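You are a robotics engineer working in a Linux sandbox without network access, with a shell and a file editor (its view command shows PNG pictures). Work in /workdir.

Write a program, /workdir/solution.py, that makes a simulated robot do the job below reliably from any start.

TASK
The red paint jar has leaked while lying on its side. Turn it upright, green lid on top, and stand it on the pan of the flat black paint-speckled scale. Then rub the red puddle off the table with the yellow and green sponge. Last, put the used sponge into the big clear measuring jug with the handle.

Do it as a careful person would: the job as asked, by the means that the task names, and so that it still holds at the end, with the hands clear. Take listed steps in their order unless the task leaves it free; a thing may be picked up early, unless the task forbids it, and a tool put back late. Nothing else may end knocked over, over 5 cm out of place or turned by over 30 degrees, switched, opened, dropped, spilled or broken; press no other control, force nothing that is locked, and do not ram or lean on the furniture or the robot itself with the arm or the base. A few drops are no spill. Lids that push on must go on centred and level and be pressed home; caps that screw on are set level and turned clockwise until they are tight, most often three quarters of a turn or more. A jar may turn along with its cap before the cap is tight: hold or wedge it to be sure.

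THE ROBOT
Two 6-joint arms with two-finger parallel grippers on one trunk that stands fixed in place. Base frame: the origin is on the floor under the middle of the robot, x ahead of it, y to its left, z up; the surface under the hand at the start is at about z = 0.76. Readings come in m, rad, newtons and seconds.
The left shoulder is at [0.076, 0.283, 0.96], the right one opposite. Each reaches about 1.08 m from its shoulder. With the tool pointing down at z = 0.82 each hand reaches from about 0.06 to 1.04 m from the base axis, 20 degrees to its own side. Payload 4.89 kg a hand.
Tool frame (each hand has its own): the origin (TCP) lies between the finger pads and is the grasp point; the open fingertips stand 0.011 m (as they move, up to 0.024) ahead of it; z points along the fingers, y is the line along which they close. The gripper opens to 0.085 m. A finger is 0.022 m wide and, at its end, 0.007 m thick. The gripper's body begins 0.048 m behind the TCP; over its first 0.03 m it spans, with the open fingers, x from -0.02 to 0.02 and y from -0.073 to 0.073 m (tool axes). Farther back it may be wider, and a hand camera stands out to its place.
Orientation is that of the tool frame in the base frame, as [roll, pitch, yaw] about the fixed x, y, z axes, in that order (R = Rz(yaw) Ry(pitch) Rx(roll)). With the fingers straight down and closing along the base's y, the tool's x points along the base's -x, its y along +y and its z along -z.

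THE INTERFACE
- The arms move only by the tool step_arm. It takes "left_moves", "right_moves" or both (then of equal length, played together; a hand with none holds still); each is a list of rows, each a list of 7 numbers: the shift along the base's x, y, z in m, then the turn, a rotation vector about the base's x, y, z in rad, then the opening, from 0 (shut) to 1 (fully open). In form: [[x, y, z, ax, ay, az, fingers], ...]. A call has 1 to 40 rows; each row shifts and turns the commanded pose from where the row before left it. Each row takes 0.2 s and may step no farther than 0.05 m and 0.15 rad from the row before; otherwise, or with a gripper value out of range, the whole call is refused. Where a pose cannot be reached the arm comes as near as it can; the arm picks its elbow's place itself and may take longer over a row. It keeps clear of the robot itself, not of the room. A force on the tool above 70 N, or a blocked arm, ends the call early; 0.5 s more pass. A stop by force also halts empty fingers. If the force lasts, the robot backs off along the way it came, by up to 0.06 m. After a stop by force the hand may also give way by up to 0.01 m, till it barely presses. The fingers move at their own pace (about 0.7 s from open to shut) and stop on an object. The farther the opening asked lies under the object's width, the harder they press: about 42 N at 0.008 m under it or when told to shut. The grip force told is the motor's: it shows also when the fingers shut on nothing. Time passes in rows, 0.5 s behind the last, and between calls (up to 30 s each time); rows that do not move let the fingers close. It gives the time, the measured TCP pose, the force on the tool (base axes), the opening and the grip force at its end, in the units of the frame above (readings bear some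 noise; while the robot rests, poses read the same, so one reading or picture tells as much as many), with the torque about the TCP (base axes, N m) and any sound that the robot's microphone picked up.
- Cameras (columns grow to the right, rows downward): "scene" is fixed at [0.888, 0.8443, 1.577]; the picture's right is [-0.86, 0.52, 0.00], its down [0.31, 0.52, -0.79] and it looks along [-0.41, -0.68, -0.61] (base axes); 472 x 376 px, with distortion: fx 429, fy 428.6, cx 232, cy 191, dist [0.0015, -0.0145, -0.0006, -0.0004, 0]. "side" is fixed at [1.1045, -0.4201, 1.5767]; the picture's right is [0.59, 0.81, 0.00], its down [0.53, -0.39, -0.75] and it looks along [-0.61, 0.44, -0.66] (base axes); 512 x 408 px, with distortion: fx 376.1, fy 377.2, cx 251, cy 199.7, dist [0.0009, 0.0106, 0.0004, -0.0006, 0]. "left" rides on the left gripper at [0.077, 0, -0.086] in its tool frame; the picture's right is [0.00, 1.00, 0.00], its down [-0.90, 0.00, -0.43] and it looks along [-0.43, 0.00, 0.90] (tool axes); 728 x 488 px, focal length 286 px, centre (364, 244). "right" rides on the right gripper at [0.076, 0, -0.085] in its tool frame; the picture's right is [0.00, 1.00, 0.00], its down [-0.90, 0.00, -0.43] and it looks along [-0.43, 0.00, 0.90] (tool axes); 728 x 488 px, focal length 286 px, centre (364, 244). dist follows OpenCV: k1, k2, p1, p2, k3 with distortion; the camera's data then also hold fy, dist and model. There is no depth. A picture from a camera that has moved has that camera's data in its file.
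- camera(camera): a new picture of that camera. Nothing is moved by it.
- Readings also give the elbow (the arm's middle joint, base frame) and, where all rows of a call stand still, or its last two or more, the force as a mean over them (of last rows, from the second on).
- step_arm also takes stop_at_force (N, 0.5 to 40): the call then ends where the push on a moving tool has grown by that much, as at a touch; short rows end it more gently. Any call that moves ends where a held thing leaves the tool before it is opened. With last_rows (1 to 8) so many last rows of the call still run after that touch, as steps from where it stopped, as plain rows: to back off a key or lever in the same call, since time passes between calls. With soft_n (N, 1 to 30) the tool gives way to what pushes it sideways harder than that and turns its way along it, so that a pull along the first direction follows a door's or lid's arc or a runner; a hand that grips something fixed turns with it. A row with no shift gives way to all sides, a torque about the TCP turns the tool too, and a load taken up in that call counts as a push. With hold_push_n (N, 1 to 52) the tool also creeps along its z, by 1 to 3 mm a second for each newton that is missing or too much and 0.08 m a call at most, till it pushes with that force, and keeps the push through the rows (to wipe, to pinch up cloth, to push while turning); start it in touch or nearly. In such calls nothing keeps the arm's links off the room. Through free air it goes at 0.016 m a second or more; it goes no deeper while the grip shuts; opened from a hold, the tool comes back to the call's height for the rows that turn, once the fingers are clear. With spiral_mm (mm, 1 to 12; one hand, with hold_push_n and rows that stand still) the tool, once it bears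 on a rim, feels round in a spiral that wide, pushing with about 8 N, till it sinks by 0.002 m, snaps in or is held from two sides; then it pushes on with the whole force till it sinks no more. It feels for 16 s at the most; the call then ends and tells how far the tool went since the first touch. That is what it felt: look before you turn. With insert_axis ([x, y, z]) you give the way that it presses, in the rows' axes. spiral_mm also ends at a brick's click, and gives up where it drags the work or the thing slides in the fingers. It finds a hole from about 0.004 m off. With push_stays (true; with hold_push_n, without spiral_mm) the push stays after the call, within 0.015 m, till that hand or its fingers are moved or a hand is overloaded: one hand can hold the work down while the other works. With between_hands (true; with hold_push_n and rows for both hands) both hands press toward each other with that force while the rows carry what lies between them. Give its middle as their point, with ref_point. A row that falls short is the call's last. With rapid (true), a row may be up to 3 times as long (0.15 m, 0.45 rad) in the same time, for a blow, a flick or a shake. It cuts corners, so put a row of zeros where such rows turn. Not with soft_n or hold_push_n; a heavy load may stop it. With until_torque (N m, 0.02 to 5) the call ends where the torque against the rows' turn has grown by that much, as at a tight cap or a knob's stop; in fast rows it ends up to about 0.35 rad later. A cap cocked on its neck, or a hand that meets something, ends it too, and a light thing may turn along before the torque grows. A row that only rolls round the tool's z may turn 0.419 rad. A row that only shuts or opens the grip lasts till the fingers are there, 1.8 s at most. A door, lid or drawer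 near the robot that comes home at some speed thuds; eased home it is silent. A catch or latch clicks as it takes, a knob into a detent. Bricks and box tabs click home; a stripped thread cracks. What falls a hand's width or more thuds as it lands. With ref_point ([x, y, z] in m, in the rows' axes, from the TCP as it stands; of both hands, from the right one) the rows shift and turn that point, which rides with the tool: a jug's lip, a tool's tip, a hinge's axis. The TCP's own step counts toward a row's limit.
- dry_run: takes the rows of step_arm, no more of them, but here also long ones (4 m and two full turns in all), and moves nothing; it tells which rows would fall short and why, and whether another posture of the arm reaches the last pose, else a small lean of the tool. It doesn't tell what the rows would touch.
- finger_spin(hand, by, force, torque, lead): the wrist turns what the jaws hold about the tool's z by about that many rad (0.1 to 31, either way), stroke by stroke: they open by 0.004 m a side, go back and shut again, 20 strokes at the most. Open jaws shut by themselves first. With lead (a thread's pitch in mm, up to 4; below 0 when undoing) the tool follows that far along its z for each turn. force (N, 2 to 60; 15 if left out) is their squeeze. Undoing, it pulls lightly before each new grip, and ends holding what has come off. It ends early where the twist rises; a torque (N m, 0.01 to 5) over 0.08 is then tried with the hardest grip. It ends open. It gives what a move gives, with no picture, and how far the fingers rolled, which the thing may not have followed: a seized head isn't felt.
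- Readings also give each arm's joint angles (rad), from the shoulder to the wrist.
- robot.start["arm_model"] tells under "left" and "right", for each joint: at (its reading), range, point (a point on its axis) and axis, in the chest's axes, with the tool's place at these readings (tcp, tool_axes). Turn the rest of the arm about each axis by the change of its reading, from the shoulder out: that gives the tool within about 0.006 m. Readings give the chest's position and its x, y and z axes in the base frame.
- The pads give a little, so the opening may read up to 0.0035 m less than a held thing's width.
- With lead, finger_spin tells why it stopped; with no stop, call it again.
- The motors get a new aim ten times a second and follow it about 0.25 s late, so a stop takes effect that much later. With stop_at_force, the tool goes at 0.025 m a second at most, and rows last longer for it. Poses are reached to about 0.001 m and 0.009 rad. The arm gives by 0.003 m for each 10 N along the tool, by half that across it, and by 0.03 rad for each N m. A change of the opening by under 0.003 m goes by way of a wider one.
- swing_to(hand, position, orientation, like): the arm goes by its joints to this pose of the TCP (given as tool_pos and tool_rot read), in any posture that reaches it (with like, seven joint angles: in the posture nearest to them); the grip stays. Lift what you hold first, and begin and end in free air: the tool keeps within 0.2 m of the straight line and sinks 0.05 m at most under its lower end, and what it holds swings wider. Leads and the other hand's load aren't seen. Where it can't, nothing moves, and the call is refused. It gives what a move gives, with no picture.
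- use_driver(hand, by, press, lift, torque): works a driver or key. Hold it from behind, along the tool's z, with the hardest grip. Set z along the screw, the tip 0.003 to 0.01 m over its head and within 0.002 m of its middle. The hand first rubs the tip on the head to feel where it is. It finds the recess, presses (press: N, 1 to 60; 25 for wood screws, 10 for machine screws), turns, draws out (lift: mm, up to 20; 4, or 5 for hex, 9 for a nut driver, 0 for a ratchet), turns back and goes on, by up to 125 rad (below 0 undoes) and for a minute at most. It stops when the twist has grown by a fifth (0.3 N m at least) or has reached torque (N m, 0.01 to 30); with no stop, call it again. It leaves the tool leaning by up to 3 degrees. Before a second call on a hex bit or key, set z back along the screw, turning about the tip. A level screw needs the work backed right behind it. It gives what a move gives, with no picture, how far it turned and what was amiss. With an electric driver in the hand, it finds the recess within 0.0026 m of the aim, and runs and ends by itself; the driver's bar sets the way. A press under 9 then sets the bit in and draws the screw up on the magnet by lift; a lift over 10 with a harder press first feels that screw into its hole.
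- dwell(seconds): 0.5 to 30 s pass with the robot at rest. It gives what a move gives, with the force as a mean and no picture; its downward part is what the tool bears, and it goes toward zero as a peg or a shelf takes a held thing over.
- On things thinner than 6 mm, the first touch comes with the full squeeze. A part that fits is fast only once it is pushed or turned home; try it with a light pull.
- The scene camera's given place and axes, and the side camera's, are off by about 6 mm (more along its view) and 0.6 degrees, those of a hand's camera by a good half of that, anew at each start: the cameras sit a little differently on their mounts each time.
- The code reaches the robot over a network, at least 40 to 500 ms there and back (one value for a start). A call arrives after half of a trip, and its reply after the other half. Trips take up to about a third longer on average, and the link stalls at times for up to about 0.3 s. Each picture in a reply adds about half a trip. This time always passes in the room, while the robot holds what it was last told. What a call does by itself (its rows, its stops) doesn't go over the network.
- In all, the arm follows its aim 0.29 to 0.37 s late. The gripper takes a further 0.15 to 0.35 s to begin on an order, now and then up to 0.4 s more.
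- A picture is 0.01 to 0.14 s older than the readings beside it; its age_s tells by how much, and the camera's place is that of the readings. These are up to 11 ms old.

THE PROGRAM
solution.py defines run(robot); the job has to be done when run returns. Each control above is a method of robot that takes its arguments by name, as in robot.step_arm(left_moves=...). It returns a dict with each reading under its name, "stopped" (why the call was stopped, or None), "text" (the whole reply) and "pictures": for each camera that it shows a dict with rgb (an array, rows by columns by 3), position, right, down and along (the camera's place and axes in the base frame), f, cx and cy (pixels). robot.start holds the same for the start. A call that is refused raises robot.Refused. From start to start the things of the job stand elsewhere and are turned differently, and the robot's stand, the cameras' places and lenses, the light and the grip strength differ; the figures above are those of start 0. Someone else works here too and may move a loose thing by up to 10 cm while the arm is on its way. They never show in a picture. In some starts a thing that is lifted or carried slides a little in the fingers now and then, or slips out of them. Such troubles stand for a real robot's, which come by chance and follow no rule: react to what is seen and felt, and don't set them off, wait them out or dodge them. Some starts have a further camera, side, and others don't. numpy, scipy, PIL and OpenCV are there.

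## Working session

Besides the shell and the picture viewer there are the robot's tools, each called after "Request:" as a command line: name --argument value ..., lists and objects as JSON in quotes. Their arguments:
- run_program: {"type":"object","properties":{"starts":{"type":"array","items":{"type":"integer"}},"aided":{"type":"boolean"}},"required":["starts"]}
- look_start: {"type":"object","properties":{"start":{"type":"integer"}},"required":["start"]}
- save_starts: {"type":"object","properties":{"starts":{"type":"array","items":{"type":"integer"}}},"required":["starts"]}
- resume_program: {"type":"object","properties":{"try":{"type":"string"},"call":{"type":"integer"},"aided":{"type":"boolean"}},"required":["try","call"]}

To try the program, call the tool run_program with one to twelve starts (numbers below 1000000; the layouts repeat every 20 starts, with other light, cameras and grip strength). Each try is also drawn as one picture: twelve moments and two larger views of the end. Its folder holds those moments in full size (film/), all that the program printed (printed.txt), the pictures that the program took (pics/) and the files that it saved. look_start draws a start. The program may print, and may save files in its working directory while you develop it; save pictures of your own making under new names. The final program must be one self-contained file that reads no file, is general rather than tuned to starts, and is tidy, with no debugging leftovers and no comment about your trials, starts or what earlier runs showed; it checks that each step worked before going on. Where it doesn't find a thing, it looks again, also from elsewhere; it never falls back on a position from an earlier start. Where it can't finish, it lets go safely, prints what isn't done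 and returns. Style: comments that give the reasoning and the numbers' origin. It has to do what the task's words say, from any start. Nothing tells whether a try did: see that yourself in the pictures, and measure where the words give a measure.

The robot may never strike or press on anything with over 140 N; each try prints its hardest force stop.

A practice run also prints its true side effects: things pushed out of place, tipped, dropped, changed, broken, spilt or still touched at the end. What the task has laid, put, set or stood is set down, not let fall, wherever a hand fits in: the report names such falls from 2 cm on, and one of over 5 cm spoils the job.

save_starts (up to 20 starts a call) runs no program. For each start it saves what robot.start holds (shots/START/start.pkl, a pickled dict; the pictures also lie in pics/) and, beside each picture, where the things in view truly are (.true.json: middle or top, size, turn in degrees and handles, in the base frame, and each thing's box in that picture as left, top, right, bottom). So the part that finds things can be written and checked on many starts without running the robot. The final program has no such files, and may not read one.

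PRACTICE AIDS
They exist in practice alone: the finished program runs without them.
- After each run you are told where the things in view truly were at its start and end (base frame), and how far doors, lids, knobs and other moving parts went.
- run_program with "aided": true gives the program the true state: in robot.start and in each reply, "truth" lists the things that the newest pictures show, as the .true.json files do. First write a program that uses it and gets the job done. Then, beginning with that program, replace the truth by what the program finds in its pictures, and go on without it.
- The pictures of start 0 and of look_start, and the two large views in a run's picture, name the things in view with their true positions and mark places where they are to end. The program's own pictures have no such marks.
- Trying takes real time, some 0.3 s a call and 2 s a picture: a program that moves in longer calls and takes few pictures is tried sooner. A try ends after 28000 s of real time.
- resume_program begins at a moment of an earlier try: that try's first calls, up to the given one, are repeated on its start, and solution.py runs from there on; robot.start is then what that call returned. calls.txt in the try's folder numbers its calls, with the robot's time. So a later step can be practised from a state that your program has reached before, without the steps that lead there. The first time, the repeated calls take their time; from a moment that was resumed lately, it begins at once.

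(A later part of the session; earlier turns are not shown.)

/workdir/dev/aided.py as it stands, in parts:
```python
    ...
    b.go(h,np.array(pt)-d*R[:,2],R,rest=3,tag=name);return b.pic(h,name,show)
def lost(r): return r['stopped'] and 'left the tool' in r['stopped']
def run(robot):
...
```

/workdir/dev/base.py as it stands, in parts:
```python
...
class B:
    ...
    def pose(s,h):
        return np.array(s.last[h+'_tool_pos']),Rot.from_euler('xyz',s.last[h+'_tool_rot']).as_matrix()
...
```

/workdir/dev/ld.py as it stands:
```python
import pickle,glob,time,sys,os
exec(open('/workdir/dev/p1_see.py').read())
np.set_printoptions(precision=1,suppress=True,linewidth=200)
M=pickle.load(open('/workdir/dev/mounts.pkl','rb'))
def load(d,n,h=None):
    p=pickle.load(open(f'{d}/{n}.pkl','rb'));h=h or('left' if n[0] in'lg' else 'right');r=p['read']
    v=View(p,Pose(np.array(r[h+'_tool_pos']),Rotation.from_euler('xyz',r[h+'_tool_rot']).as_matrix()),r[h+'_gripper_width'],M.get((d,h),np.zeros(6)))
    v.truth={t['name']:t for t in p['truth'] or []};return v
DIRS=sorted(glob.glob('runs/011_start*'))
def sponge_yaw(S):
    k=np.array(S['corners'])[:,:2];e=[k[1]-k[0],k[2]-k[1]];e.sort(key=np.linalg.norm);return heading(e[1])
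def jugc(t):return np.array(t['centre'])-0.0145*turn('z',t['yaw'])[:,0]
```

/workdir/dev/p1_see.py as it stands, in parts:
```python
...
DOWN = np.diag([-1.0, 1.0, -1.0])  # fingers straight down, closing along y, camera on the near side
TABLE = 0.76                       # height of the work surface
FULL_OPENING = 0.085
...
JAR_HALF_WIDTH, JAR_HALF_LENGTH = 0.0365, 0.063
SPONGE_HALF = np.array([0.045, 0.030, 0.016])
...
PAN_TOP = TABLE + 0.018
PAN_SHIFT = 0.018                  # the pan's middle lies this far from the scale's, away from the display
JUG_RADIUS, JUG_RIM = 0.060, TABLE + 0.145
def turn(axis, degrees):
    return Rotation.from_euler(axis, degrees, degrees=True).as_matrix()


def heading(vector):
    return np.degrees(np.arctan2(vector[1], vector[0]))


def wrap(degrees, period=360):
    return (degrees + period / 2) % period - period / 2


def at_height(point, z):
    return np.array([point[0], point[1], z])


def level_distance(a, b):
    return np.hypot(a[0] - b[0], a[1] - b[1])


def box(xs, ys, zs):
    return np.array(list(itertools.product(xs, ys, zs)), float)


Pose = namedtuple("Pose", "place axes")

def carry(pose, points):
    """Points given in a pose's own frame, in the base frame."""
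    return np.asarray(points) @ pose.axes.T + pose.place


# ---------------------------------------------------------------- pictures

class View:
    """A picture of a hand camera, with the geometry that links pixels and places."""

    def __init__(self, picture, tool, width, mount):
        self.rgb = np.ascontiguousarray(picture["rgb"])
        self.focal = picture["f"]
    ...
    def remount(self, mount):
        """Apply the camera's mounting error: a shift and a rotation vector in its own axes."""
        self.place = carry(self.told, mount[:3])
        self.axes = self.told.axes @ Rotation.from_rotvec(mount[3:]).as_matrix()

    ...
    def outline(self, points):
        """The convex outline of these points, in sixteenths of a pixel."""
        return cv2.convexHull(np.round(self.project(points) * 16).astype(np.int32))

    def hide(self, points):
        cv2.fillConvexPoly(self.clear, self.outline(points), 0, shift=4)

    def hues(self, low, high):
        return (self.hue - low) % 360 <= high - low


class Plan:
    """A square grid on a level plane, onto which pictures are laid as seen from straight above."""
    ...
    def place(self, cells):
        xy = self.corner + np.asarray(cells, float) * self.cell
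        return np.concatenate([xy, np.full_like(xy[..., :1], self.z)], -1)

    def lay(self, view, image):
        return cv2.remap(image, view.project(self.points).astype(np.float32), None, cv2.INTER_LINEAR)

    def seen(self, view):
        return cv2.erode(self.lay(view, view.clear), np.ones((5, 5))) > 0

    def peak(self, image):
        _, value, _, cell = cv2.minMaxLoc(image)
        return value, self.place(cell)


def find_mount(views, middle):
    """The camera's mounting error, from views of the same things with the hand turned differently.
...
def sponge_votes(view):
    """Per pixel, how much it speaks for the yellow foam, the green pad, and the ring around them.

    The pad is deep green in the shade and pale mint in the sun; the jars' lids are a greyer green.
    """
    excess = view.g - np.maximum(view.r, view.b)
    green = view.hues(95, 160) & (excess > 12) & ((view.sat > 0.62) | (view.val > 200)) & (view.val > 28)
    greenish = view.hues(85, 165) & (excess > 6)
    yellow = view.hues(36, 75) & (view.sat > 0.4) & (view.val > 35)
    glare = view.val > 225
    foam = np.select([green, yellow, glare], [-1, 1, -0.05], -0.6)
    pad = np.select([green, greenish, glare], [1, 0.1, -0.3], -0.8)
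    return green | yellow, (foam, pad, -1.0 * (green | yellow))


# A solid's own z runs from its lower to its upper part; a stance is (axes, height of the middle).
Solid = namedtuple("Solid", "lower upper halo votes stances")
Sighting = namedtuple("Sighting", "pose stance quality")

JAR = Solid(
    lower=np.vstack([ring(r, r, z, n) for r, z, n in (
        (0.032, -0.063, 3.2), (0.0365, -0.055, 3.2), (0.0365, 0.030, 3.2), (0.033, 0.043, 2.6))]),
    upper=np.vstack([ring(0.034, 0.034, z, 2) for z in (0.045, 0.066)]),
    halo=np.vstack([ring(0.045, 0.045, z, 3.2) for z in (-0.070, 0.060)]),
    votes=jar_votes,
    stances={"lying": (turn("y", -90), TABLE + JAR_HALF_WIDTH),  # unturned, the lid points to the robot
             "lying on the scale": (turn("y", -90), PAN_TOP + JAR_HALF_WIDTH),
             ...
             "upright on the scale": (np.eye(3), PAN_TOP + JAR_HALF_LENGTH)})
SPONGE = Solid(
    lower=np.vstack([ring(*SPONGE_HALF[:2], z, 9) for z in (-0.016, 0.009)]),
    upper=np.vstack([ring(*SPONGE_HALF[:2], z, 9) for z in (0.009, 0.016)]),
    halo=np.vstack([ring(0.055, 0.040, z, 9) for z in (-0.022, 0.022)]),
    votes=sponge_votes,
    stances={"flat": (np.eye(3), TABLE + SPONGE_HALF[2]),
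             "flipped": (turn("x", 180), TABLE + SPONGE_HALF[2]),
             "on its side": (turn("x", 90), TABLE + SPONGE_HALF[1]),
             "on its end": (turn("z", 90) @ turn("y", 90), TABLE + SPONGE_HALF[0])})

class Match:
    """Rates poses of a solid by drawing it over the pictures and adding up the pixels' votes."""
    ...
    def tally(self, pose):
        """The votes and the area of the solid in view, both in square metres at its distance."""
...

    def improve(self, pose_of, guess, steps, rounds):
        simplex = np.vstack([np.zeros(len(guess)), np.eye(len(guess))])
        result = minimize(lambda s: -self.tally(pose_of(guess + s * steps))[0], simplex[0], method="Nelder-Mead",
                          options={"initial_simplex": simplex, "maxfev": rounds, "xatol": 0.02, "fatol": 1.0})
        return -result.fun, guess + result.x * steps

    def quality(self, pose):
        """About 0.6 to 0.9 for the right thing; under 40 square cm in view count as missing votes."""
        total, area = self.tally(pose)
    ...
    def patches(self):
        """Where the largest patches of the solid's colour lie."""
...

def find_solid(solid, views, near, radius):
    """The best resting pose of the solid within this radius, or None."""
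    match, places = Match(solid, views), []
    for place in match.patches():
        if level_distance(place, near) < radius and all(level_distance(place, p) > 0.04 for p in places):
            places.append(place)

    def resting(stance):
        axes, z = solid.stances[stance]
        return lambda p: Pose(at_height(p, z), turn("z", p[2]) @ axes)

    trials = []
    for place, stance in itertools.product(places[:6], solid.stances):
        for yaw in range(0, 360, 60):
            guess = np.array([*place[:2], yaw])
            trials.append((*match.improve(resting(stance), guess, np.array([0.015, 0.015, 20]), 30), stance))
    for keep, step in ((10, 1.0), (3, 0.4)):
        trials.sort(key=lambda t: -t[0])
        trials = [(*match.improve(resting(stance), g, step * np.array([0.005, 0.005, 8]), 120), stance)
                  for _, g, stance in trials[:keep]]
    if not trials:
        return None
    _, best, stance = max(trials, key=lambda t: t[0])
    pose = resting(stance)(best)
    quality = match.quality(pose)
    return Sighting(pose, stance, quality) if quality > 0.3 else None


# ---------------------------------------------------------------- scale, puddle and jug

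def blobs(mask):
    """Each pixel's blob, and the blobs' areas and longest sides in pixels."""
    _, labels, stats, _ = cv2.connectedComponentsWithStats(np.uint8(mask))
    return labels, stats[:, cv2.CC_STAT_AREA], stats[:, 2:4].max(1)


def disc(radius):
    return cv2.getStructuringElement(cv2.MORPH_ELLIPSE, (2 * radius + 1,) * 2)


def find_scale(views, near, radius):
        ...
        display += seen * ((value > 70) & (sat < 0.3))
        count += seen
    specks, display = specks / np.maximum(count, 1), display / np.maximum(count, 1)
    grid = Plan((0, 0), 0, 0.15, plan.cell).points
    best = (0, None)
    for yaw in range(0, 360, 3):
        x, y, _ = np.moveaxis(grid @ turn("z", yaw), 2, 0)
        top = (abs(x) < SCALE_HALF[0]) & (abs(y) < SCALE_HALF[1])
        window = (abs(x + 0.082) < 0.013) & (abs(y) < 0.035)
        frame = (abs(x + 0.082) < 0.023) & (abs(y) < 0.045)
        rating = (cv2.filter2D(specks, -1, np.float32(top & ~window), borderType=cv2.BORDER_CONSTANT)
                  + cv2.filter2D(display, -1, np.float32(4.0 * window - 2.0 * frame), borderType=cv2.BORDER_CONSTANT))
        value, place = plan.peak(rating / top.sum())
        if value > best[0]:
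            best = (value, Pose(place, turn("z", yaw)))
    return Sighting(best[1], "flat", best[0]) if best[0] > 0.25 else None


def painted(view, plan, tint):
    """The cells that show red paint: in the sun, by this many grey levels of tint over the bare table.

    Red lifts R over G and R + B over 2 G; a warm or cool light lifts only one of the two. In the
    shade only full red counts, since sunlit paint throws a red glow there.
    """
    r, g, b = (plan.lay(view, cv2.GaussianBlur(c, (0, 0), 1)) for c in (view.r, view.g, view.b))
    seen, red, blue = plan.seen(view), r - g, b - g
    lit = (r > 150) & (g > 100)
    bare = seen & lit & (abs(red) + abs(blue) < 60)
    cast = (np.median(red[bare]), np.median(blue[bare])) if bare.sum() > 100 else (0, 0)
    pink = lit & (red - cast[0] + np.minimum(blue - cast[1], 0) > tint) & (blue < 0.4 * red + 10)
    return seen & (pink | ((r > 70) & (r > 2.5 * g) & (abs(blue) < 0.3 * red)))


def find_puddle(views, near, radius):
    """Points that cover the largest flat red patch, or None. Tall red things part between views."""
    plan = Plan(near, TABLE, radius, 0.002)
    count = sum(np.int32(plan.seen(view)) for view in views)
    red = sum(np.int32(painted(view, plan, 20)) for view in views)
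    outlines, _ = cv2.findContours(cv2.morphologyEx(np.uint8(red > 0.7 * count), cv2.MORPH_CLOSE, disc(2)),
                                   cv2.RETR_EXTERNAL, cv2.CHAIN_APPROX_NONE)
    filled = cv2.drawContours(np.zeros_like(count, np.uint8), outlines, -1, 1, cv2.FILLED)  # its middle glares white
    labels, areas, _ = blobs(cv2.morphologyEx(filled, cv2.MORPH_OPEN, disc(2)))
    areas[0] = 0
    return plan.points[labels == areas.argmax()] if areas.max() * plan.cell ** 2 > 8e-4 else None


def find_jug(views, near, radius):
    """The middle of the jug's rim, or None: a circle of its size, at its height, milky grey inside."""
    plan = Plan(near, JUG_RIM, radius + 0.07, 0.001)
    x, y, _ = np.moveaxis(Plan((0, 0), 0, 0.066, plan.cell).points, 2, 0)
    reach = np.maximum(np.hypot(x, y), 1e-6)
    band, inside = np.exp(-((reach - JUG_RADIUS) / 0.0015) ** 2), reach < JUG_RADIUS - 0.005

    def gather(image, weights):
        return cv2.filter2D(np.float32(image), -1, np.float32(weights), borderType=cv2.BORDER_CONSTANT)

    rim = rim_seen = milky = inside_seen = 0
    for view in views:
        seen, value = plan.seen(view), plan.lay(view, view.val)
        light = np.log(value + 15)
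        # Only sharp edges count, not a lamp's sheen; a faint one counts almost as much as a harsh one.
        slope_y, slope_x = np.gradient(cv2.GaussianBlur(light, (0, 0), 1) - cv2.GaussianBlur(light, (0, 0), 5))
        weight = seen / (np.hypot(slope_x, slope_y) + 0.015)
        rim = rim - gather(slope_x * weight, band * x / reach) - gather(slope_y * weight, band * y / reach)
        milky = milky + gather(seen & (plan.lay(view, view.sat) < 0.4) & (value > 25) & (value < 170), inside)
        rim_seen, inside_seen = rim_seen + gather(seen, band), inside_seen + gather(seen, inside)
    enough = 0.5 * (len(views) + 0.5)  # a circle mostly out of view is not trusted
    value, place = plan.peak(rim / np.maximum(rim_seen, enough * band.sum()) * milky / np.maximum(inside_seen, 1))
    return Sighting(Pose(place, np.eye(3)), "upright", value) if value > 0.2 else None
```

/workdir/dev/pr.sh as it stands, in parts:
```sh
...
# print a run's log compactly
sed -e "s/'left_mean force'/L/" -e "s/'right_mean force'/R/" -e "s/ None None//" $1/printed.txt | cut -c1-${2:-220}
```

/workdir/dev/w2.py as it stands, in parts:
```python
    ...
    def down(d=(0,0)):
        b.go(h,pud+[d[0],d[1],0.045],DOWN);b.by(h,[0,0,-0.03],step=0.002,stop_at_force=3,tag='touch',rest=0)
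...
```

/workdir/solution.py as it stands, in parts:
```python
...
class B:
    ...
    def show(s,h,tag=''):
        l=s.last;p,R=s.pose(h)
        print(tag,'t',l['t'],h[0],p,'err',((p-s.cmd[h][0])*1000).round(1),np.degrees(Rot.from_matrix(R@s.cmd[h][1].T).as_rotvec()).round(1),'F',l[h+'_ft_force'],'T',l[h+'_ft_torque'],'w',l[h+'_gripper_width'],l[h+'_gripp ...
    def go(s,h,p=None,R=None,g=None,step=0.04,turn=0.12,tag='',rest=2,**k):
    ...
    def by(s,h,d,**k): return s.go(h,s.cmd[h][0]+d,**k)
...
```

View /workdir/dev/v.png

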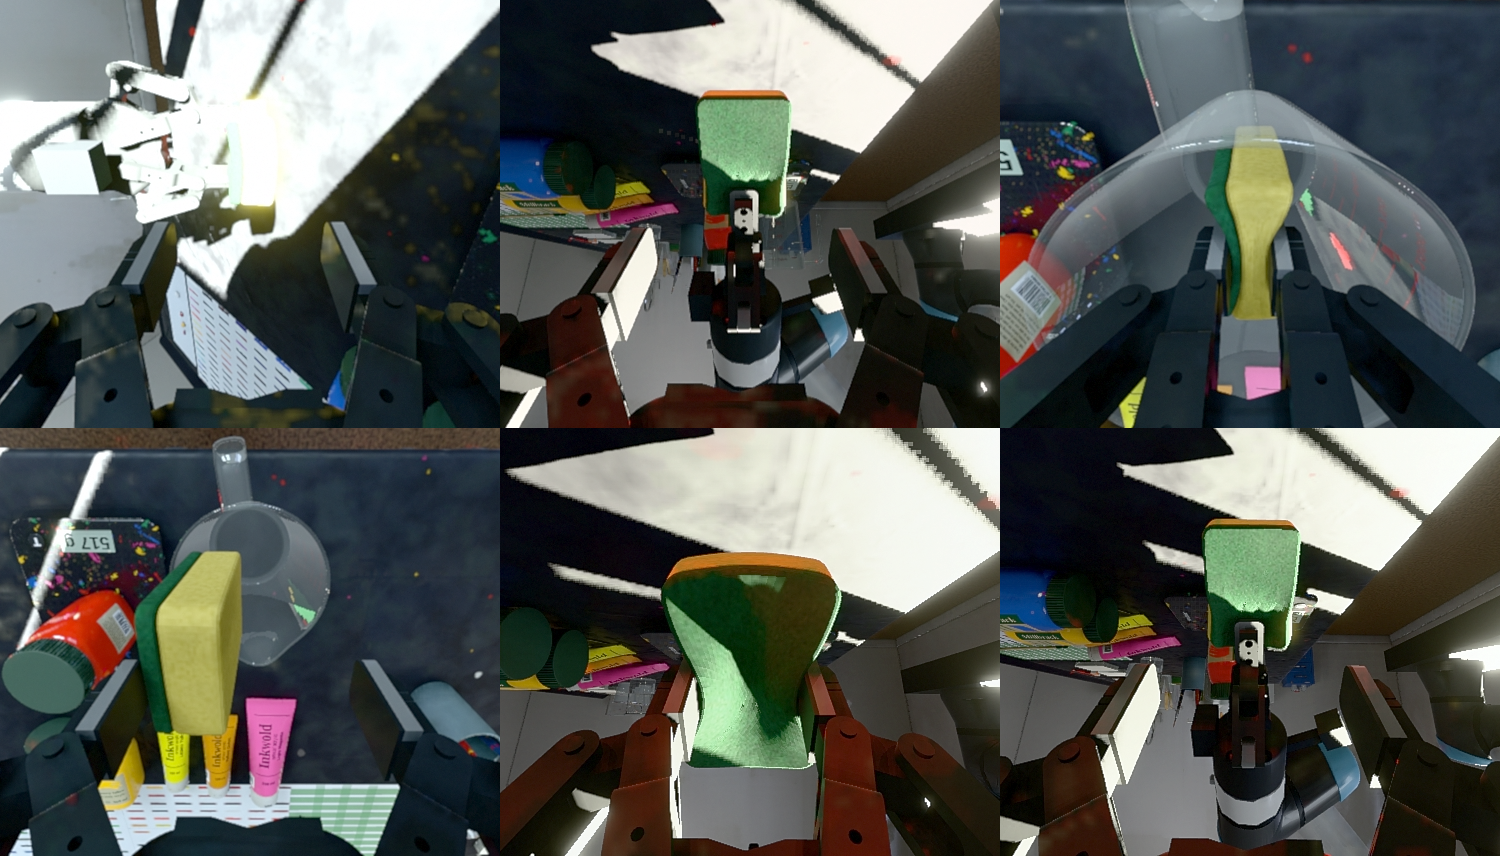

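```bash
cd /workdir; python - <<'E'
s=open('dev/p1_see.py').read()
def rep(a,b):
    global s
    assert s.count(a)==1,a
    s=s.replace(a,b)
rep('''    The pad is deep green in the shade and pale mint in the sun; the jars' lids are a greyer green.
    """
    excess = view.g - np.maximum(view.r, view.b)
    green = view.hues(95, 160) & (excess > 12) & ((view.sat > 0.62) | (view.val > 200)) & (view.val > 28)
    greenish = view.hues(85, 165) & (excess > 6)
    yellow = view.hues(36, 75) & (view.sat > 0.4) & (view.val > 35)
    glare = view.val > 225
    foam = np.select([green, yellow, glare], [-1, 1, -0.05], -0.6)
    pad = np.select([green, greenish, glare], [1, 0.1, -0.3], -0.8)
''','''    The pad is deep green in the shade and pale mint in the sun; the jars' lids are a greyer green,
    and the glow that the sunlit pad throws into its own shadow is a yellower one.
    """
    excess = view.g - np.maximum(view.r, view.b)
    green = (excess > 12) & (view.sat > 0.75 - view.val / 300) & (view.val > 28)
    green &= np.where(view.val > 110, view.hues(95, 160), view.hues(122, 160))
    greenish = view.hues(85, 165) & (excess > 6)
    yellow = view.hues(26, 75) & (view.sat > 0.4) & (view.val > np.where(view.hue > 38, 35, 100))
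    glare = view.val > 225
    foam = np.select([green, yellow, glare], [-1, 1, -0.05], -0.6)
    pad = np.select([green, greenish, glare], [1, 0, -0.3], -0.8)
''')
rep('''def carry(pose, points):
    """Points given in a pose's own frame, in the base frame."""
    return np.asarray(points) @ pose.axes.T + pose.place
''','''def carry(pose, points):
    """Points given in a pose's own frame, in the base frame."""
    return np.asarray(points) @ pose.axes.T + pose.place


def chain(outer, inner):
    return Pose(carry(outer, inner.place), outer.axes @ inner.axes)


def inverse(pose):
    return Pose(-pose.place @ pose.axes, pose.axes.T)
''')
rep('''# ---------------------------------------------------------------- scale, puddle and jug
''','''def find_held(solid, views, tool, hold):
    """How the solid sits in the tool's frame now, given how it sat before; None if it isn't there.

    Between flat pads it can only slide along the tool's x and z and turn about its y.
    """
    match = Match(solid, views)

    def slid(p):
        spin = turn("y", p[2])
        return Pose(spin @ hold.place + [p[0], 0, p[1]], spin @ hold.axes)

    best = np.zeros(3)
    for steps in ([0.008, 0.008, 10], [-0.004, -0.004, -5]):
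        _, best = match.improve(lambda p: chain(tool, slid(p)), best, np.array(steps), 120)
    quality = match.quality(chain(tool, slid(best)))
    return Sighting(slid(best), "held", quality) if quality > 0.2 else None


# ---------------------------------------------------------------- scale, puddle and jug
''')
rep('''    def peak(self, image):
        _, value, _, cell = cv2.minMaxLoc(image)
        return value, self.place(cell)
''','''    def peak(self, image, radius):
        """The highest value within this radius of the grid's middle, and its place."""
        near = np.linalg.norm(self.points - self.points.mean((0, 1)), axis=2) <= radius
        _, value, _, cell = cv2.minMaxLoc(image, np.uint8(near))
        return value, self.place(cell)
''')
rep("plan.peak(rating / top.sum())","plan.peak(rating / top.sum(), radius)")
rep("    value, place = plan.peak(rim / np.maximum(rim_seen, enough * band.sum()) * milky / np.maximum(inside_seen, 1))\n",
"    rating = rim / np.maximum(rim_seen, enough * band.sum()) * milky / np.maximum(inside_seen, 1)\n    value, place = plan.peak(rating, radius)\n")
open('dev/p1_see.py','w').write(s)
E
python dev/t_all.py sponge
cat > dev/t_held.py <<'E'
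exec(open('dev/ld.py').read())
def tool(d,n,h):
    r=pickle.load(open(f'{d}/{n}.pkl','rb'))['read'];return Pose(np.array(r[h+'_tool_pos']),Rotation.from_euler('xyz',r[h+'_tool_rot']).as_matrix())
def drawn(v,solid,p):
    im=v.rgb[...,::-1].copy();im[v.clear==0,0]=120
    for P,c in((solid.lower,(255,255,0)),(solid.upper,(0,0,255))):cv2.polylines(im,[v.outline(carry(p,P))],True,c,1,cv2.LINE_AA,4)
    return im[:,100:628]
ims=[]
for d in sorted(glob.glob('runs/007_start*')):
  for n,h,solid,name,hold in(('j3','right',JAR,'red paint jar',Pose(np.array([-0.01,0,0.01]),turn('y',-135))),
     ('s2','right',SPONGE,'sponge',Pose(np.array([0,0,0.02]),DOWN)),('p1','right',SPONGE,'sponge',Pose(np.array([0,0,0.02]),DOWN)),('h0','right',SPONGE,'sponge',Pose(np.array([0,0,0.02]),DOWN)),
     ('h2','left',SPONGE,'sponge',Pose(np.array([0,0,0.04]),turn('x',90)@turn('z',90)@turn('z',0))),('g1','left',SPONGE,'sponge',None)):
    v=load(d,n);t=tool(d,n,h)
    if h=='left':hold=Pose(np.array([0,0,0.04]),np.array([[0,0,1],[1,0,0],[0,-1,0.]]).T*[1,-1,1])
    if solid is JAR:hold=Pose(hold.place,t.axes.T@turn('z',20))
    s=find_held(solid,[v],t,hold);tr=(np.array(v.truth[name]['centre'])-t.place)@t.axes
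    if s:
        ang=np.degrees(Rotation.from_matrix(s.pose.axes@hold.axes.T).as_rotvec()[1])
        print(d[-6:],n,'fit',s.pose.place*1000,'true',tr*1000,'ang %.1f q%.2f'%(ang,s.quality),v.truth[name].get('tilt'))
    else:print(d,n,None)
    if d[-1]=='3':ims.append(drawn(v,solid,chain(t,s.pose if s else hold)))
cv2.imwrite('dev/v.png',np.vstack([np.hstack(ims[:3]),np.hstack(ims[3:])]))
E
python dev/t_held.py; python -c "
import pickle;s=pickle.load(open('shots/0/start.pkl','rb'));print(s['arm_model']['right']['range'])"
```

```text
start10 | r0 flat [-0.3  0.6] 1.9 q0.75| s0 flat [0.2 0.3] 1.1 q0.82| s1 flat [1.6 2.7] 0.1 q0.81| s2 flat [1.  3.2] 1.0 q0.82 3.0s
start11 | r0 flat [ 0.2 -1. ] 0.4 q0.77| s0 flat [-2.9 -0.7] -0.1 q0.83| s1 flat [-0.1 -3.3] 0.3 q0.83| s2 flat [-0.1 -2.8] 0.2 q0.91 2.8s
_start4 | r0 flat [ 0.9 -0.9] -1.8 q0.81| s0 flat [-2.9  1.7] -0.1 q0.88| s1 flat [-1.9  0.8] 0.1 q0.80| s2 flat [-1.7 -1.2] -0.5 q0.78 2.9s
_start5 | r0 flat [ 2.5 -0.1] 0.2 q0.71| s0 flat [-0.7  0.1] 1.3 q0.82| s1 flat [-0.6 -1. ] 0.2 q0.85| s2 flat [-1.5 -0.1] 0.4 q0.82 3.6s
_start6 | r0 flat [0.4 0.2] 0.4 q0.71| s0 flat [-2.5 -3.2] -0.9 q0.78| s1 flat [-0.9  2.4] 0.3 q0.83| s2 flat [-0.3  3.1] 0.5 q0.87 2.5s
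_start7 | r0 flat [2.  0.7] -0.2 q0.84| s0 flat [-2.  -0.6] 0.6 q0.88| s1 flat [-0.5 -1.8] -0.2 q0.90| s2 flat [ 0.2 -1.7] -0.2 q0.72 3.2s
_start8 | r0 flat [2.7 0.6] 1.6 q0.70| s0 flat [ 1.6 -1.1] 3.3 q0.81| s1 flat [ 1.2 -1.8] 0.9 q0.85| s2 flat [ 1.  -1.7] 1.7 q0.80 3.2s
_start9 | r0 flat [ 1.3 -1.2] -2.0 q0.85| s0 flat [-0.4  0.3] -1.1 q0.86| s1 flat [0.3 1.8] 0.0 q0.90| s2 flat [0.5 2.1] 0.5 q0.92 2.4s
start1 j3 fit [ 6.6  0.  35. ] true [ 0.8 -0.4 24.5] ang 13.4 q0.78 1
start1 s2 fit [-4.6  0.  29.6] true [ 0.8 -0.  23.3] ang -26.3 q0.83 None
start1 p1 fit [-1.3  0.  32.3] true [ 0.3 -0.  23.7] ang -12.6 q0.84 None
start1 h0 fit [ 4.5  0.  21.6] true [ 0.8  0.4 22.8] ang 2.3 q0.21 None
start1 h2 fit [ 1.9  0.  49.9] true [ 1.  -0.2 46.9] ang 1.5 q0.59 None
start1 g1 fit [-2.3  0.  44.4] true [ 1.1 -0.2 47.9] ang 14.9 q0.50 None
start2 j3 fit [ 2.1  0.  39. ] true [-4.3  0.4 28.1] ang 14.2 q0.80 0
start2 s2 fit [-5.7  0.  34.3] true [-0.  -0.4 22.7] ang -16.9 q0.79 None
start2 p1 fit [-2.7  0.  30.6] true [ 0.3 -0.3 23.1] ang -11.6 q0.85 None
start2 h0 fit [-0.7  0.  24. ] true [ 0.3  0.5 22.6] ang -0.4 q0.30 None
start2 h2 fit [ 1.   0.  48.4] true [ 0.5 -0.5 47.6] ang -0.4 q0.56 None
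start2 g1 fit [-2.5  0.  43.3] true [ 0.1 -0.4 47.4] ang 15.2 q0.51 None
start3 j3 fit [ 2.4  0.  37.6] true [-5.6  1.4 26.7] ang 14.1 q0.80 3
start3 s2 fit [-4.   0.  34.2] true [ 0.8 -0.1 21.7] ang -20.4 q0.81 None
start3 p1 fit [ 0.9  0.  28.2] true [ 0.8 -0.3 21.6] ang -9.3 q0.81 None
runs/007_start3 h0 None
start3 h2 fit [-2.4  0.  49.6] true [-1.8 -0.7 46. ] ang -0.7 q0.50 None
start3 g1 fit [-8.9  0.  43.4] true [-2.8 -1.1 45.8] ang 19.5 q0.46 None
[[-2.96706, 2.96706], [-1.65806, 1.95477], [0.0, 0.0], [0.03491, 2.86234], [-1.15192, 4.76475], [-2.96706, 2.96706], [-3.05433, 3.05433]]
```

View /workdir/dev/v.png

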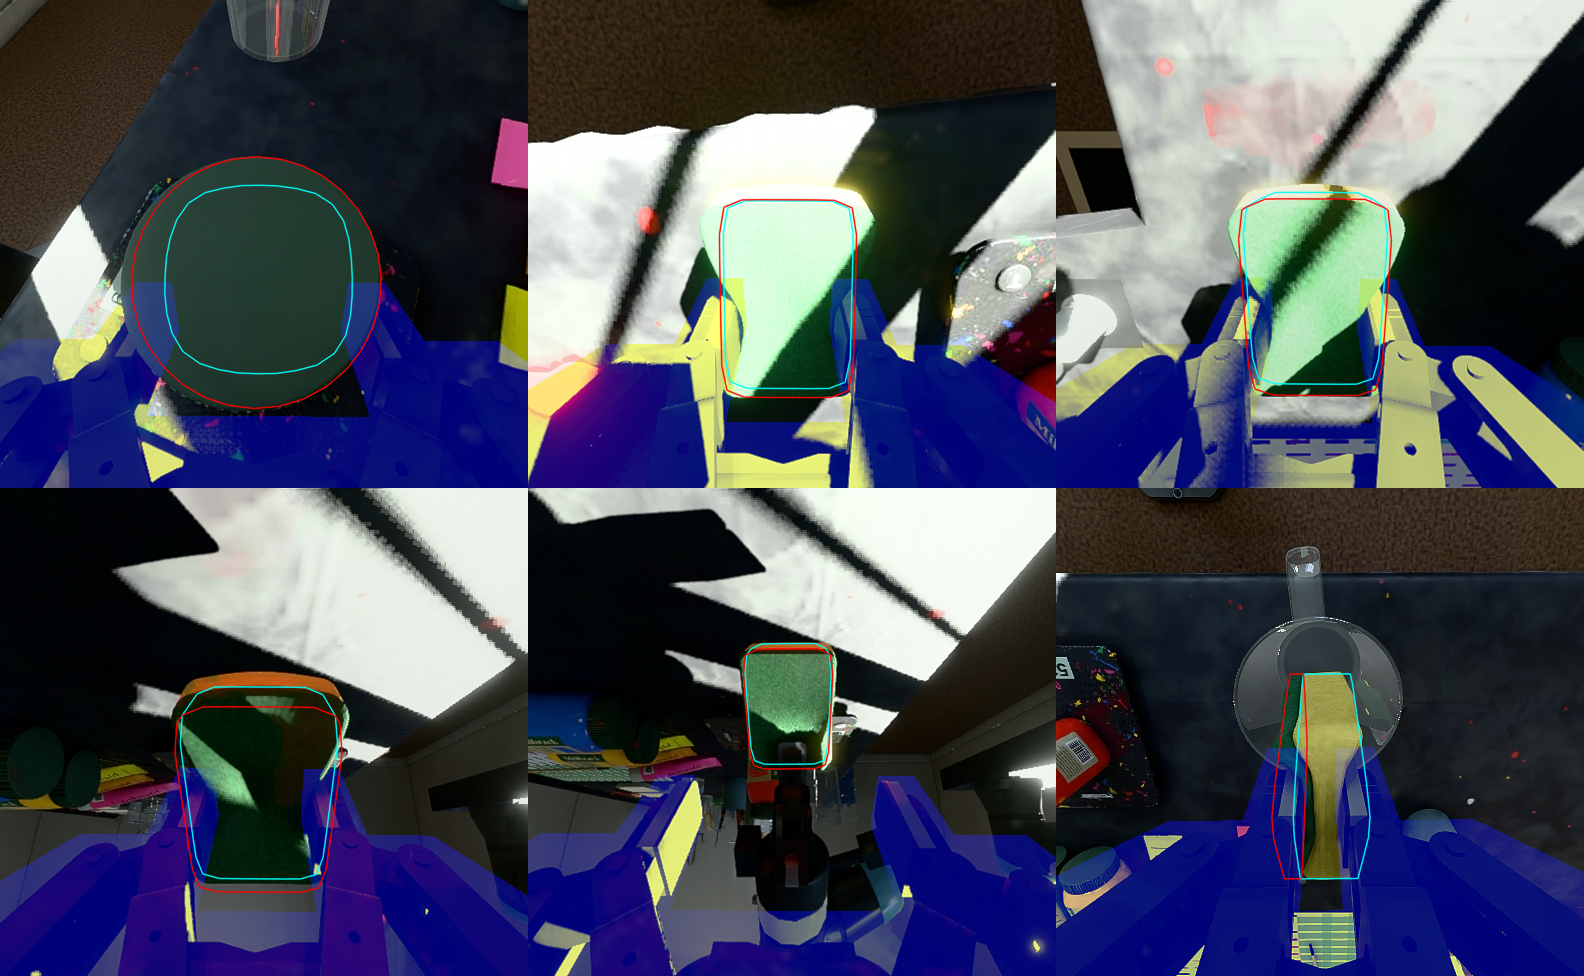

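```bash
cd /workdir; python - <<'E'
s=open('dev/p1_see.py').read()
def rep(a,b):
    global s
    assert s.count(a)==1,a
    s=s.replace(a,b)
rep('''# A solid's own z runs from its lower to its upper part; a stance is (axes, height of the middle).
Solid = namedtuple("Solid", "lower upper halo votes stances")
Sighting = namedtuple("Sighting", "pose stance quality")
''','''# A solid's own z runs from its lower to its upper part. A stance is a way to rest on a level
# surface: the solid's axes, and the height of its middle over that surface.
Solid = namedtuple("Solid", "lower upper halo votes stances")
Sighting = namedtuple("Sighting", "place axes stance quality")
''')
a=s.index('    stances={"lying"');b=s.index('SPONGE = Solid')
s=s[:a]+'''    stances={"lying": (turn("y", -90), JAR_HALF_WIDTH),  # unturned, the lid points to the robot
             "upright": (np.eye(3), JAR_HALF_LENGTH)})
'''+s[b:]
s=s.replace("TABLE + SPONGE_HALF[","SPONGE_HALF[")
a=s.index('def find_solid');b=s.index('# ---------------------------------------------------------------- scale, puddle')
s=s[:a]+'''def find_solid(solid, views, near, radius):
    """The best resting pose of the solid within this radius, or None. Needs two views or more."""
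    match, places = Match(solid, views), []
    for place in match.patches():
        if level_distance(place, near) < radius and all(level_distance(place, p) > 0.04 for p in places):
            places.append(place)

    def resting(stance):
        """Poses by x, y, yaw and the height of what it lies on."""
        axes, height = solid.stances[stance]
        return lambda p: Pose(at_height(p, TABLE + np.clip(p[3], 0, 0.05) + height), turn("z", p[2]) @ axes)

    trials = [(0, np.array([*place[:2], yaw, 0.004]), stance)
              for place, stance, yaw in itertools.product(places[:6], solid.stances, range(0, 360, 60))]
    for steps, rounds, keep in (([0.015, 0.015, 20, 0], 30, 10), ([0.005, 0.005, 8, 0.008], 120, 3),
                                ([0.002, 0.002, 3, 0.004], 120, 1)):
        trials = [(*match.improve(resting(stance), guess, steps, rounds), stance) for _, guess, stance in trials]
        trials = sorted(trials, key=lambda t: -t[0])[:keep]
    if not trials:
        return None
    _, best, stance = trials[0]
    for level in (0, PAN_TOP - TABLE):  # these two heights are known better than they can be seen
        if abs(best[3] - level) < 0.006 or best[3] < 0:
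            best[3] = level
    return refit(match, Sighting(*resting(stance)(best), stance, 0))


def refit(match, before):
    """The solid in the same stance and at the same height as before, and near it; else None."""
    def shifted(p):
        return Pose(before.place + [p[0], p[1], 0], turn("z", p[2]) @ before.axes)

    best = np.zeros(3)
    for steps in ([0.006, 0.006, 8], [-0.002, -0.002, -3]):
        _, best = match.improve(shifted, best, steps, 120)
    quality = match.quality(shifted(best))
    return Sighting(*shifted(best), before.stance, quality) if quality > 0.3 else None


def find_held(solid, views, tool, hold, may_turn=False):
    """How the solid sits in the tool's frame now, given how it sat before; None if it isn't there.

    Between flat pads it can only slide along the tool's x and z and turn about its y. The turn
    shows only to a camera that looks from the side.
    """
    def slid(p):
        spin = turn("y", p[2])
        return Pose(spin @ hold.place + [p[0], 0, p[1]], spin @ hold.axes)

    match, best = Match(solid, views), np.zeros(3)
    for size in (1, -0.5):
        steps = size * np.array([0.008, 0.008, 10 * may_turn])
        _, best = match.improve(lambda p: chain(tool, slid(p)), best, steps, 120)
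    quality = match.quality(chain(tool, slid(best)))
    return Sighting(*slid(best), "held", quality) if quality > 0.2 else None


def crowded_side(view, jar):
    """The direction in which another jar or tube lies where a finger must go, or None."""
    plan = Plan(jar.place, jar.place[2] - 0.015, 0.1, 0.002)
    foreign = (view.hues(30, 70) | view.hues(195, 275)) & (view.sat > 0.72) & (view.val > 70)
    foreign = cv2.morphologyEx(plan.lay(view, np.uint8(foreign) * view.clear), cv2.MORPH_OPEN, disc(1)) > 0
    offsets, across = plan.points - jar.place, np.cross(Z, jar.axes[:, 2])
    beside = foreign & (abs(offsets @ jar.axes[:, 2] - 0.01) < 0.035)
    # An open finger's back lies 0.056 from the middle; its link bulges out a little more.
    cells = {side: (beside & (abs(offsets @ across * side - 0.052) < 0.016)).sum() for side in (-1, 1)}
    side = max(cells, key=cells.get)
    return side * across if cells[side] * plan.cell ** 2 > 1.5e-4 else None


'''+s[b:]
rep('''    def improve(self, pose_of, guess, steps, rounds):
        simplex = np.vstack([np.zeros(len(guess)), np.eye(len(guess))])
        result = minimize(lambda s: -self.tally(pose_of(guess + s * steps))[0], simplex[0], method="Nelder-Mead",
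                          options={"initial_simplex": simplex, "maxfev": rounds, "xatol": 0.02, "fatol": 1.0})
        return -result.fun, guess + result.x * steps
''','''    def improve(self, pose_of, guess, steps, rounds):
        """Climb from the guess to the best numbers nearby; those with a step of 0 stay as they are."""
        moves = np.diag(steps)[np.nonzero(steps)]
        simplex = np.vstack([np.zeros(len(moves)), np.eye(len(moves))])
        result = minimize(lambda s: -self.tally(pose_of(guess + s @ moves))[0], simplex[0], method="Nelder-Mead",
                          options={"initial_simplex": simplex, "maxfev": rounds, "xatol": 0.02, "fatol": 1.0})
        return -result.fun, guess + result.x @ moves
''')
s=s.replace("x + 0.082","x + 0.086")
rep('''return Sighting(best[1], "flat", best[0]) if''','''return Sighting(*best[1], "flat", best[0]) if''')
rep('''Sighting(Pose(place, np.eye(3)), "upright", value)''','''Sighting(place, np.eye(3), "upright", value)''')
rep('''    """Points that cover the largest flat red patch, or None. Tall red things part between views."""''','''    """The largest flat red patch, or None. Tall red things part between the views and drop out."""''')
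rep('''    return plan.points[labels == areas.argmax()] if areas.max() * plan.cell ** 2 > 8e-4 else None
''','''    return patch_of(plan, labels == areas.argmax()) if areas.max() * plan.cell ** 2 > 8e-4 else None


def find_traces(view, wiped):
    """What paint still shows in and around the wiped patch, or None. Specks under 0.5 square cm don't count."""
    plan = Plan(wiped.place, TABLE, wiped.half.max() + 0.03, 0.001)
    within = (abs(plan.points - wiped.place)[..., :2] < wiped.half + 0.025).all(2)
    labels, areas, _ = blobs(cv2.morphologyEx(np.uint8(painted(view, plan, 9) & within), cv2.MORPH_OPEN, disc(1)))
    traces = (labels > 0) & (areas[labels] * plan.cell ** 2 > 0.5e-4)
    return patch_of(plan, traces) if traces.any() else None
''')
rep('''def painted(view, plan, tint):''','''Patch = namedtuple("Patch", "place half area")  # its middle, its half extents along x and y, its area


def patch_of(plan, cells):
    low, high = plan.points[cells].min(0), plan.points[cells].max(0)
    return Patch((low + high) / 2, (high - low)[:2] / 2, cells.sum() * plan.cell ** 2)


def painted(view, plan, tint):''')
s+='''

def sponge_shows(view, place, radius):
    """The area, in square metres, of the sponge's colours around this place."""
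    plan = Plan(place, place[2], radius, 0.002)
    within = np.linalg.norm(plan.points - place, axis=2) < radius
    return (plan.lay(view, np.uint8(sponge_votes(view)[0]) * view.clear) * within).sum() * plan.cell ** 2
'''
open('dev/p1_see.py','w').write(s)
E
sed -i 's/s\.pose\.place/s.place/g; s/s\.pose\.axes/s.axes/g' dev/t_all.py
cat > dev/p2_move.py <<'E'


# ---------------------------------------------------------------- hands

class Setback(Exception):
    """A step did not work as meant; a fresh look and another try may mend it."""


class GiveUp(Exception):
    """The job can't be finished."""


def tilted(yaw, tilt):
    """The tool turned by yaw, its fingers swung from straight down toward that heading by tilt."""
    return turn("z", yaw) @ turn("y", -tilt) @ DOWN


def aimed(point, distance, axes):
    """The tool pose that points at this place from this far."""
    return Pose(np.asarray(point) - distance * axes[:, 2], axes)


def shifted(pose, by):
    return Pose(pose.place + by, pose.axes)


class Hand:
    """One arm with its gripper and camera. Moves go from the measured pose, so errors don't add up."""

    def __init__(self, robot, side):
        self.robot, self.side = robot, side
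        self.mount = np.zeros(6)
        self.opening = 1.0
        self.load = None  # the solid that it holds
        self.hold = None  # and that solid's pose in the tool's frame
        self.read(robot.start)

    def read(self, reply):
        side = self.side
        self.pose = Pose(np.array(reply[side + "_tool_pos"]),
                         Rotation.from_euler("xyz", reply[side + "_tool_rot"]).as_matrix())
        self.width, self.squeeze = reply[side + "_gripper_width"], reply[side + "_gripper_force"]
        self.force = np.array(reply.get(side + "_mean force", reply[side + "_ft_force"]))

    def feels_load(self):
        """Something keeps the fingers apart: they press, yet are not shut."""
        return self.squeeze > 1.5 and self.width > 0.012

    def play(self, rows, **options):
        """Run rows of shift and turn; returns why they were stopped, or None."""
        stopped = None
        while rows and not stopped:
            moves = [[*map(float, row), self.opening] for row in rows[:40]]
            reply = self.robot.step_arm(**{self.side + "_moves": moves}, **options)
            self.read(reply)
            rows, stopped = rows[40:], reply["stopped"]
        if self.load and not self.feels_load():
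            self.load = None
            raise Setback(f"the {self.side} hand lost what it held")
        return stopped

    def rest(self, rows=3):
        self.play([np.zeros(6)] * rows)

    def steps_to(self, start, goal):
        return np.r_[goal.place - start.place, Rotation.from_matrix(goal.axes @ start.axes.T).as_rotvec()]

    def reaches(self, *poses):
        rows = [[*map(float, self.steps_to(a, b)), self.opening] for a, b in zip((self.pose,) + poses, poses)]
        try:
            reply = self.robot.dry_run(**{self.side + "_moves": rows})
        except self.robot.Refused:
            return False
        return self.side + " hand would fall short" not in reply

    def go(self, goal, pace, **options):
        """Rows of at most this length and 0.12 rad toward the goal, and two more to settle."""
        whole = self.steps_to(self.pose, goal)
        count = int(max(np.linalg.norm(whole[:3]) / pace, np.linalg.norm(whole[3:]) / 0.12)) + 1
        return self.play([whole / count] * count + [np.zeros(6)] * 2, **options)

    def move(self, goal, pace=0.04, within=0.008):
        """Straight to the goal through free air; what is left over is moved once or twice more."""
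        for _ in range(3):
            stopped = self.go(goal, pace)
            if stopped and "left the tool" not in stopped:
                raise Setback(f"the {self.side} arm was stopped: {stopped}")
            miss = self.steps_to(self.pose, goal)
            if np.linalg.norm(miss[:3]) < within and np.linalg.norm(miss[3:]) < 0.05:
                return
        if np.linalg.norm(miss[:3]) > 0.01 or np.linalg.norm(miss[3:]) > 0.1:
            raise Setback(f"the {self.side} arm fell short of its goal")

    def feel_to(self, goal, force, pace=0.004):
        """Slowly toward the goal until something pushes back; returns how far it stayed from it."""
        self.go(goal, pace, stop_at_force=force)
        return np.linalg.norm(goal.place - self.pose.place)

    def rise(self, z):
        if self.pose.place[2] < z - 0.005:
            self.move(Pose(at_height(self.pose.place, z), self.pose.axes), 0.02)

    def clear_height(self):
        """The height at which the fingers, and a sponge in them, pass over the jar and the jug."""
        return JUG_RIM + (0.125 if self.load else 0.06)

    def route(self, goal):
        """Up, over and down to the goal. A wide turn goes by way of the wrist's middle position."""
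        here, z = self.pose, self.clear_height()
        if level_distance(here.place, goal.place) < 0.03 and np.linalg.norm(self.steps_to(here, goal)[3:]) < 0.4:
            return [goal]
        up, over = (at_height(p.place, max(z, p.place[2])) for p in (here, goal))
        poses = [Pose(up, here.axes)] if up[2] > here.place[2] + 0.005 else []
        if abs(heading(-here.axes[:, 0]) - heading(-goal.axes[:, 0])) > 150:
            poses.append(Pose((up + over) / 2, DOWN))
        return poses + ([Pose(over, goal.axes)] if over[2] > goal.place[2] + 0.005 else []) + [goal]

    def travel(self, *goals):
        """To the first of these poses that the arm can reach, which it returns."""
        for goal in goals:
            route = self.route(goal)
            if self.reaches(*route):
                for pose in route:
                    self.move(pose)
                return goal
        raise Setback(f"the {self.side} arm can't reach there")

    def grip(self, opening):
        self.opening = float(opening)
        self.rest(4)

    def take(self, solid, pose, opening):
        """Close on a solid that has this pose."""
        self.grip(opening)
        if not self.feels_load():
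            raise Setback(f"the {self.side} hand closed on nothing")
        hold = chain(inverse(self.pose), pose)
        self.load, self.hold = solid, Pose(hold.place * [1, 0, 1], hold.axes)  # the pads centre it along y

    def release(self, opening=1.0):
        self.load = None
        self.grip(opening)

    def back_off(self, distance):
        self.move(shifted(self.pose, -distance * self.pose.axes[:, 2]), 0.015)

    def load_points(self):
        return carry(chain(self.pose, self.hold), np.vstack([self.load.lower, self.load.upper]))

    def look(self):
        picture = self.robot.camera(camera=self.side)["pictures"][self.side]
        return View(picture, self.pose, self.width, self.mount)

    def hide_in(self, view, body=False):
        """Blank out what this hand holds and, in the other hand's pictures, the hand itself."""
        if self.load:
            view.hide(carry(chain(self.pose, self.hold), self.load.halo))
        if body:
            view.hide(carry(self.pose, box((-0.04, 0.04), (-0.075, 0.075), (-0.14, 0.015))))
            view.hide(carry(self.pose, box((0, 0.1), (-0.03, 0.03), (-0.12, -0.07))))
        return view

    def track_load(self):
        """Look how far the load has slid in the fingers."""
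        self.hold = find_held(self.load, [self.look()], self.pose, self.hold) or self.hold

    def set_down(self, level):
        """Lower the load onto the surface at about this level, until that bears it."""
        floor = at_height(self.pose.place, max(self.pose.place[2] - (self.load_points()[:, 2].min() - level) - 0.025,
                                               level + 0.026))  # the fingertips stay off the surface
        self.rest()
        hanging = self.force[2]
        for _ in range(4):
            left_over = self.feel_to(Pose(floor, self.pose.axes), 3, pace=0.002)
            self.rest()
            if self.force[2] > max(hanging + 1.5, -2) or left_over < 0.002:
                return


# ---------------------------------------------------------------- the job

FINDERS = {"jar": lambda *where: find_solid(JAR, *where), "sponge": lambda *where: find_solid(SPONGE, *where),
           "scale": find_scale, "puddle": find_puddle, "jug": find_jug}
# Places to look from for a missing thing: a grid over what the two arms reach of the table.
LOOKOUTS = [np.array([x, y, TABLE]) for x in (0.52, 0.76) for y in (-0.28, -0.05, 0.18, 0.42)]

# Openings for the soft sponge: a third less than its width or thickness holds it with 4 to 7 N.
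SPONGE_BY_WIDTH, SPONGE_BY_THICKNESS = 0.45, 0.24


class Job:
    def __init__(self, robot):
        self.left, self.right = Hand(robot, "left"), Hand(robot, "right")
        self.seen = {}     # the latest sighting of each thing
        self.stage = None  # free room in which the jar is turned over
        self.dirty = None  # the part of the table that still needs rubbing

    # ---- looking

    def other(self, hand):
        return self.left if hand is self.right else self.right

    def park(self, hand):
        """High up and off to its own side, out of the other hand's way and view."""
        home = Pose(np.array([0.5, 0.42 if hand is self.left else -0.32, 1.14]), DOWN)
        if np.linalg.norm(hand.pose.place - home.place) > 0.02:
            hand.travel(home)

    def make_way(self, hand, place):
        idle = self.other(hand)
        if not idle.load and level_distance(idle.pose.place, place) < 0.35:
            self.park(idle)

    def survey(self, hand, names):
        """Calibrate the hand's camera over the middle of the table, and get a first sight of things."""
        side = 1 if hand is self.left else -1
        self.park(self.other(hand))
        for x in (0.68, 0.74):
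            middle = np.array([x, 0.08 + 0.08 * side, TABLE])
            poses = [aimed(middle, 0.30, tilted(-60 * side, 15)), aimed(middle - 0.02 * X, 0.30, tilted(60 * side, -15)),
                     aimed(middle + 0.06 * X, 0.32, tilted(0, 20)), aimed([0.61, 0.12 + 0.27 * side, TABLE], 0.36, DOWN)]
            views = []
            for pose in poses:
                hand.move(pose)
                views.append(hand.look())
            mount = find_mount(views, middle)
            if mount is not None:
                hand.mount = mount
                break
        for view in views:
            view.remount(hand.mount)
        for name in names:
            self.find(name, views, np.array([0.66, 0.12 + 0.22 * side, TABLE]), 0.36)

    def find(self, name, views, near, radius):
        if name in ("scale", "puddle") and "jar" in self.seen and self.right.load is not JAR:
            for view in views:
                view.hide(carry(self.seen["jar"], JAR.halo))
        found = FINDERS[name](views, near, radius)
        if found:
            self.seen[name] = found
        return found

    def look_down(self, hand, place):
        """Two views of this place, 0.12 apart; far out, the arm reaches only with a tilted hand."""
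        self.make_way(hand, place)
        distance = 0.31 if hand is self.left else 0.25  # on the left stand the brushes, 0.2 high
        views = []
        for y in sorted((-0.06, 0.06), key=lambda y: abs(place[1] + y - hand.pose.place[1])):
            target = at_height(place, TABLE) + [0.03, y, 0]
            hand.travel(*(aimed(target, distance / np.cos(np.radians(t)), tilted(0, t)) for t in (0, 15, 30)))
            views.append(hand.hide_in(hand.look()))
        return views

    def locate(self, name, hand=None):
        """Look for a thing where it was last seen, then from all the lookouts, nearest first."""
        places = LOOKOUTS
        if name in self.seen:
            last = self.seen[name].place
            places = [last] + sorted(LOOKOUTS, key=lambda p: level_distance(p, last))
        for place in places:
            for _ in range(3):  # only a sighting from right above counts
                try:
                    views = self.look_down(hand or (self.left if place[1] > 0.2 else self.right), place)
                except OutOfReach:
                    break
                found = self.find(name, views, place, 0.2)
                if not found:
                    break
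                if level_distance(found.place, place) < 0.06:
                    return found
                place = found.place
        raise GiveUp(f"the {name} is nowhere to be seen")

    def confirm(self, name, solid, view):
        """The last look before touching a thing, from close by."""
        before = self.seen[name]
        found = refit(Match(solid, [view]), before)
        if not found or level_distance(found.place, before.place) > 0.025 or found.quality < 0.6 * before.quality:
            raise Setback(f"the {name} is no longer where it was")
        self.seen[name] = found
        return found

    def pan(self):
        return carry(self.seen["scale"], PAN_SHIFT * X)

    # ---- the jar

    def stand_jar(self):
        """One round of work on the jar; True once it is seen standing on the pan."""
        jar = self.locate("jar")
        if self.stage is None:  # a hand's length nearer the robot, off the end of the row of jars
            self.stage = jar.place - [0.14, 0.06, 0]
        if jar.stance == "upright" and jar.place[2] > PAN_TOP + JAR_HALF_LENGTH - 0.006:
            self.locate("scale", self.right)
            if level_distance(jar.place, self.pan()) < 0.025:  # its foot then lies wholly on the pan
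                return True
        self.locate("scale", self.left)
        self.watch_pan()
        if jar.stance == "upright":
            self.take_by_lid(jar)
        elif abs(heading(-jar.axes[:, 2])) > 60:
            self.turn_lying_jar(jar)
            return False
        else:
            self.take_lying_jar()
            self.right_the_jar()
        self.put_on_pan()
        return False

    def watch_pan(self):
        """The left hand watches the scale from the side that the right one leaves free."""
        self.left.travel(Pose(self.pan() + [0, 0.16, 0.30], DOWN))

    def take_lying_jar(self):
        """Grip the body with the hand leaning 45 degrees toward the lid.

        A quarter turn then stands the jar up and leaves the hand leaning 45 degrees the other way,
        so that wrist and camera stay clear of the table throughout.
        """
        hand, jar = self.right, self.seen["jar"]
        for _ in range(4):
            yaw = heading(-jar.axes[:, 2])
            hand.travel(*(aimed(jar.place, 0.085, tilted(yaw, tilt)) for tilt in (20, 30)))
            view = hand.look()
            jar = self.confirm("jar", JAR, view)
            crowded = crowded_side(view, jar)
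            if crowded is None:
                break
            jar = self.shove(jar, crowded)
        else:
            raise Setback("no room for the fingers beside the jar")
        # 0.013 over the axis, the palm passes just over the lid.
        grasp = Pose(jar.place + 0.013 * Z + 0.002 * jar.axes[:, 2], tilted(heading(-jar.axes[:, 2]), 45))
        hand.move(shifted(grasp, 0.04 * Z), 0.015, within=0.0015)
        if hand.feel_to(grasp, 5) > 0.008:
            raise Setback("the hand met something on its way down to the jar")
        hand.take(JAR, jar, 0)
        if abs(hand.width - 2 * JAR_HALF_WIDTH) > 0.008:
            raise Setback("what the hand holds isn't as wide as the jar")

    def shove(self, jar, crowded):
        """Slide the jar 0.04 away from its neighbour, with one fingertip in the groove between them."""
        hand, yaw = self.right, heading(-jar.axes[:, 2])
        # The fingertip, 0.046 off the tool's middle, goes 0.039 off the jar's and 0.01 below its top,
        # by its centre of weight, so that it slides without turning.
        groove = jar.place - 0.007 * crowded - 0.006 * jar.axes[:, 2] + 0.037 * Z
        over = hand.travel(*(Pose(groove + 0.018 * Z, tilted(yaw, tilt)) for tilt in (0, 15)))
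        hand.move(over, within=0.0015)
        if hand.feel_to(Pose(groove, over.axes), 6, pace=0.003) > 0.007:
            raise Setback("the finger missed the groove between the jars")
        height = hand.pose.place[2]
        hand.feel_to(Pose(at_height(groove - 0.042 * crowded, height), over.axes), 15)
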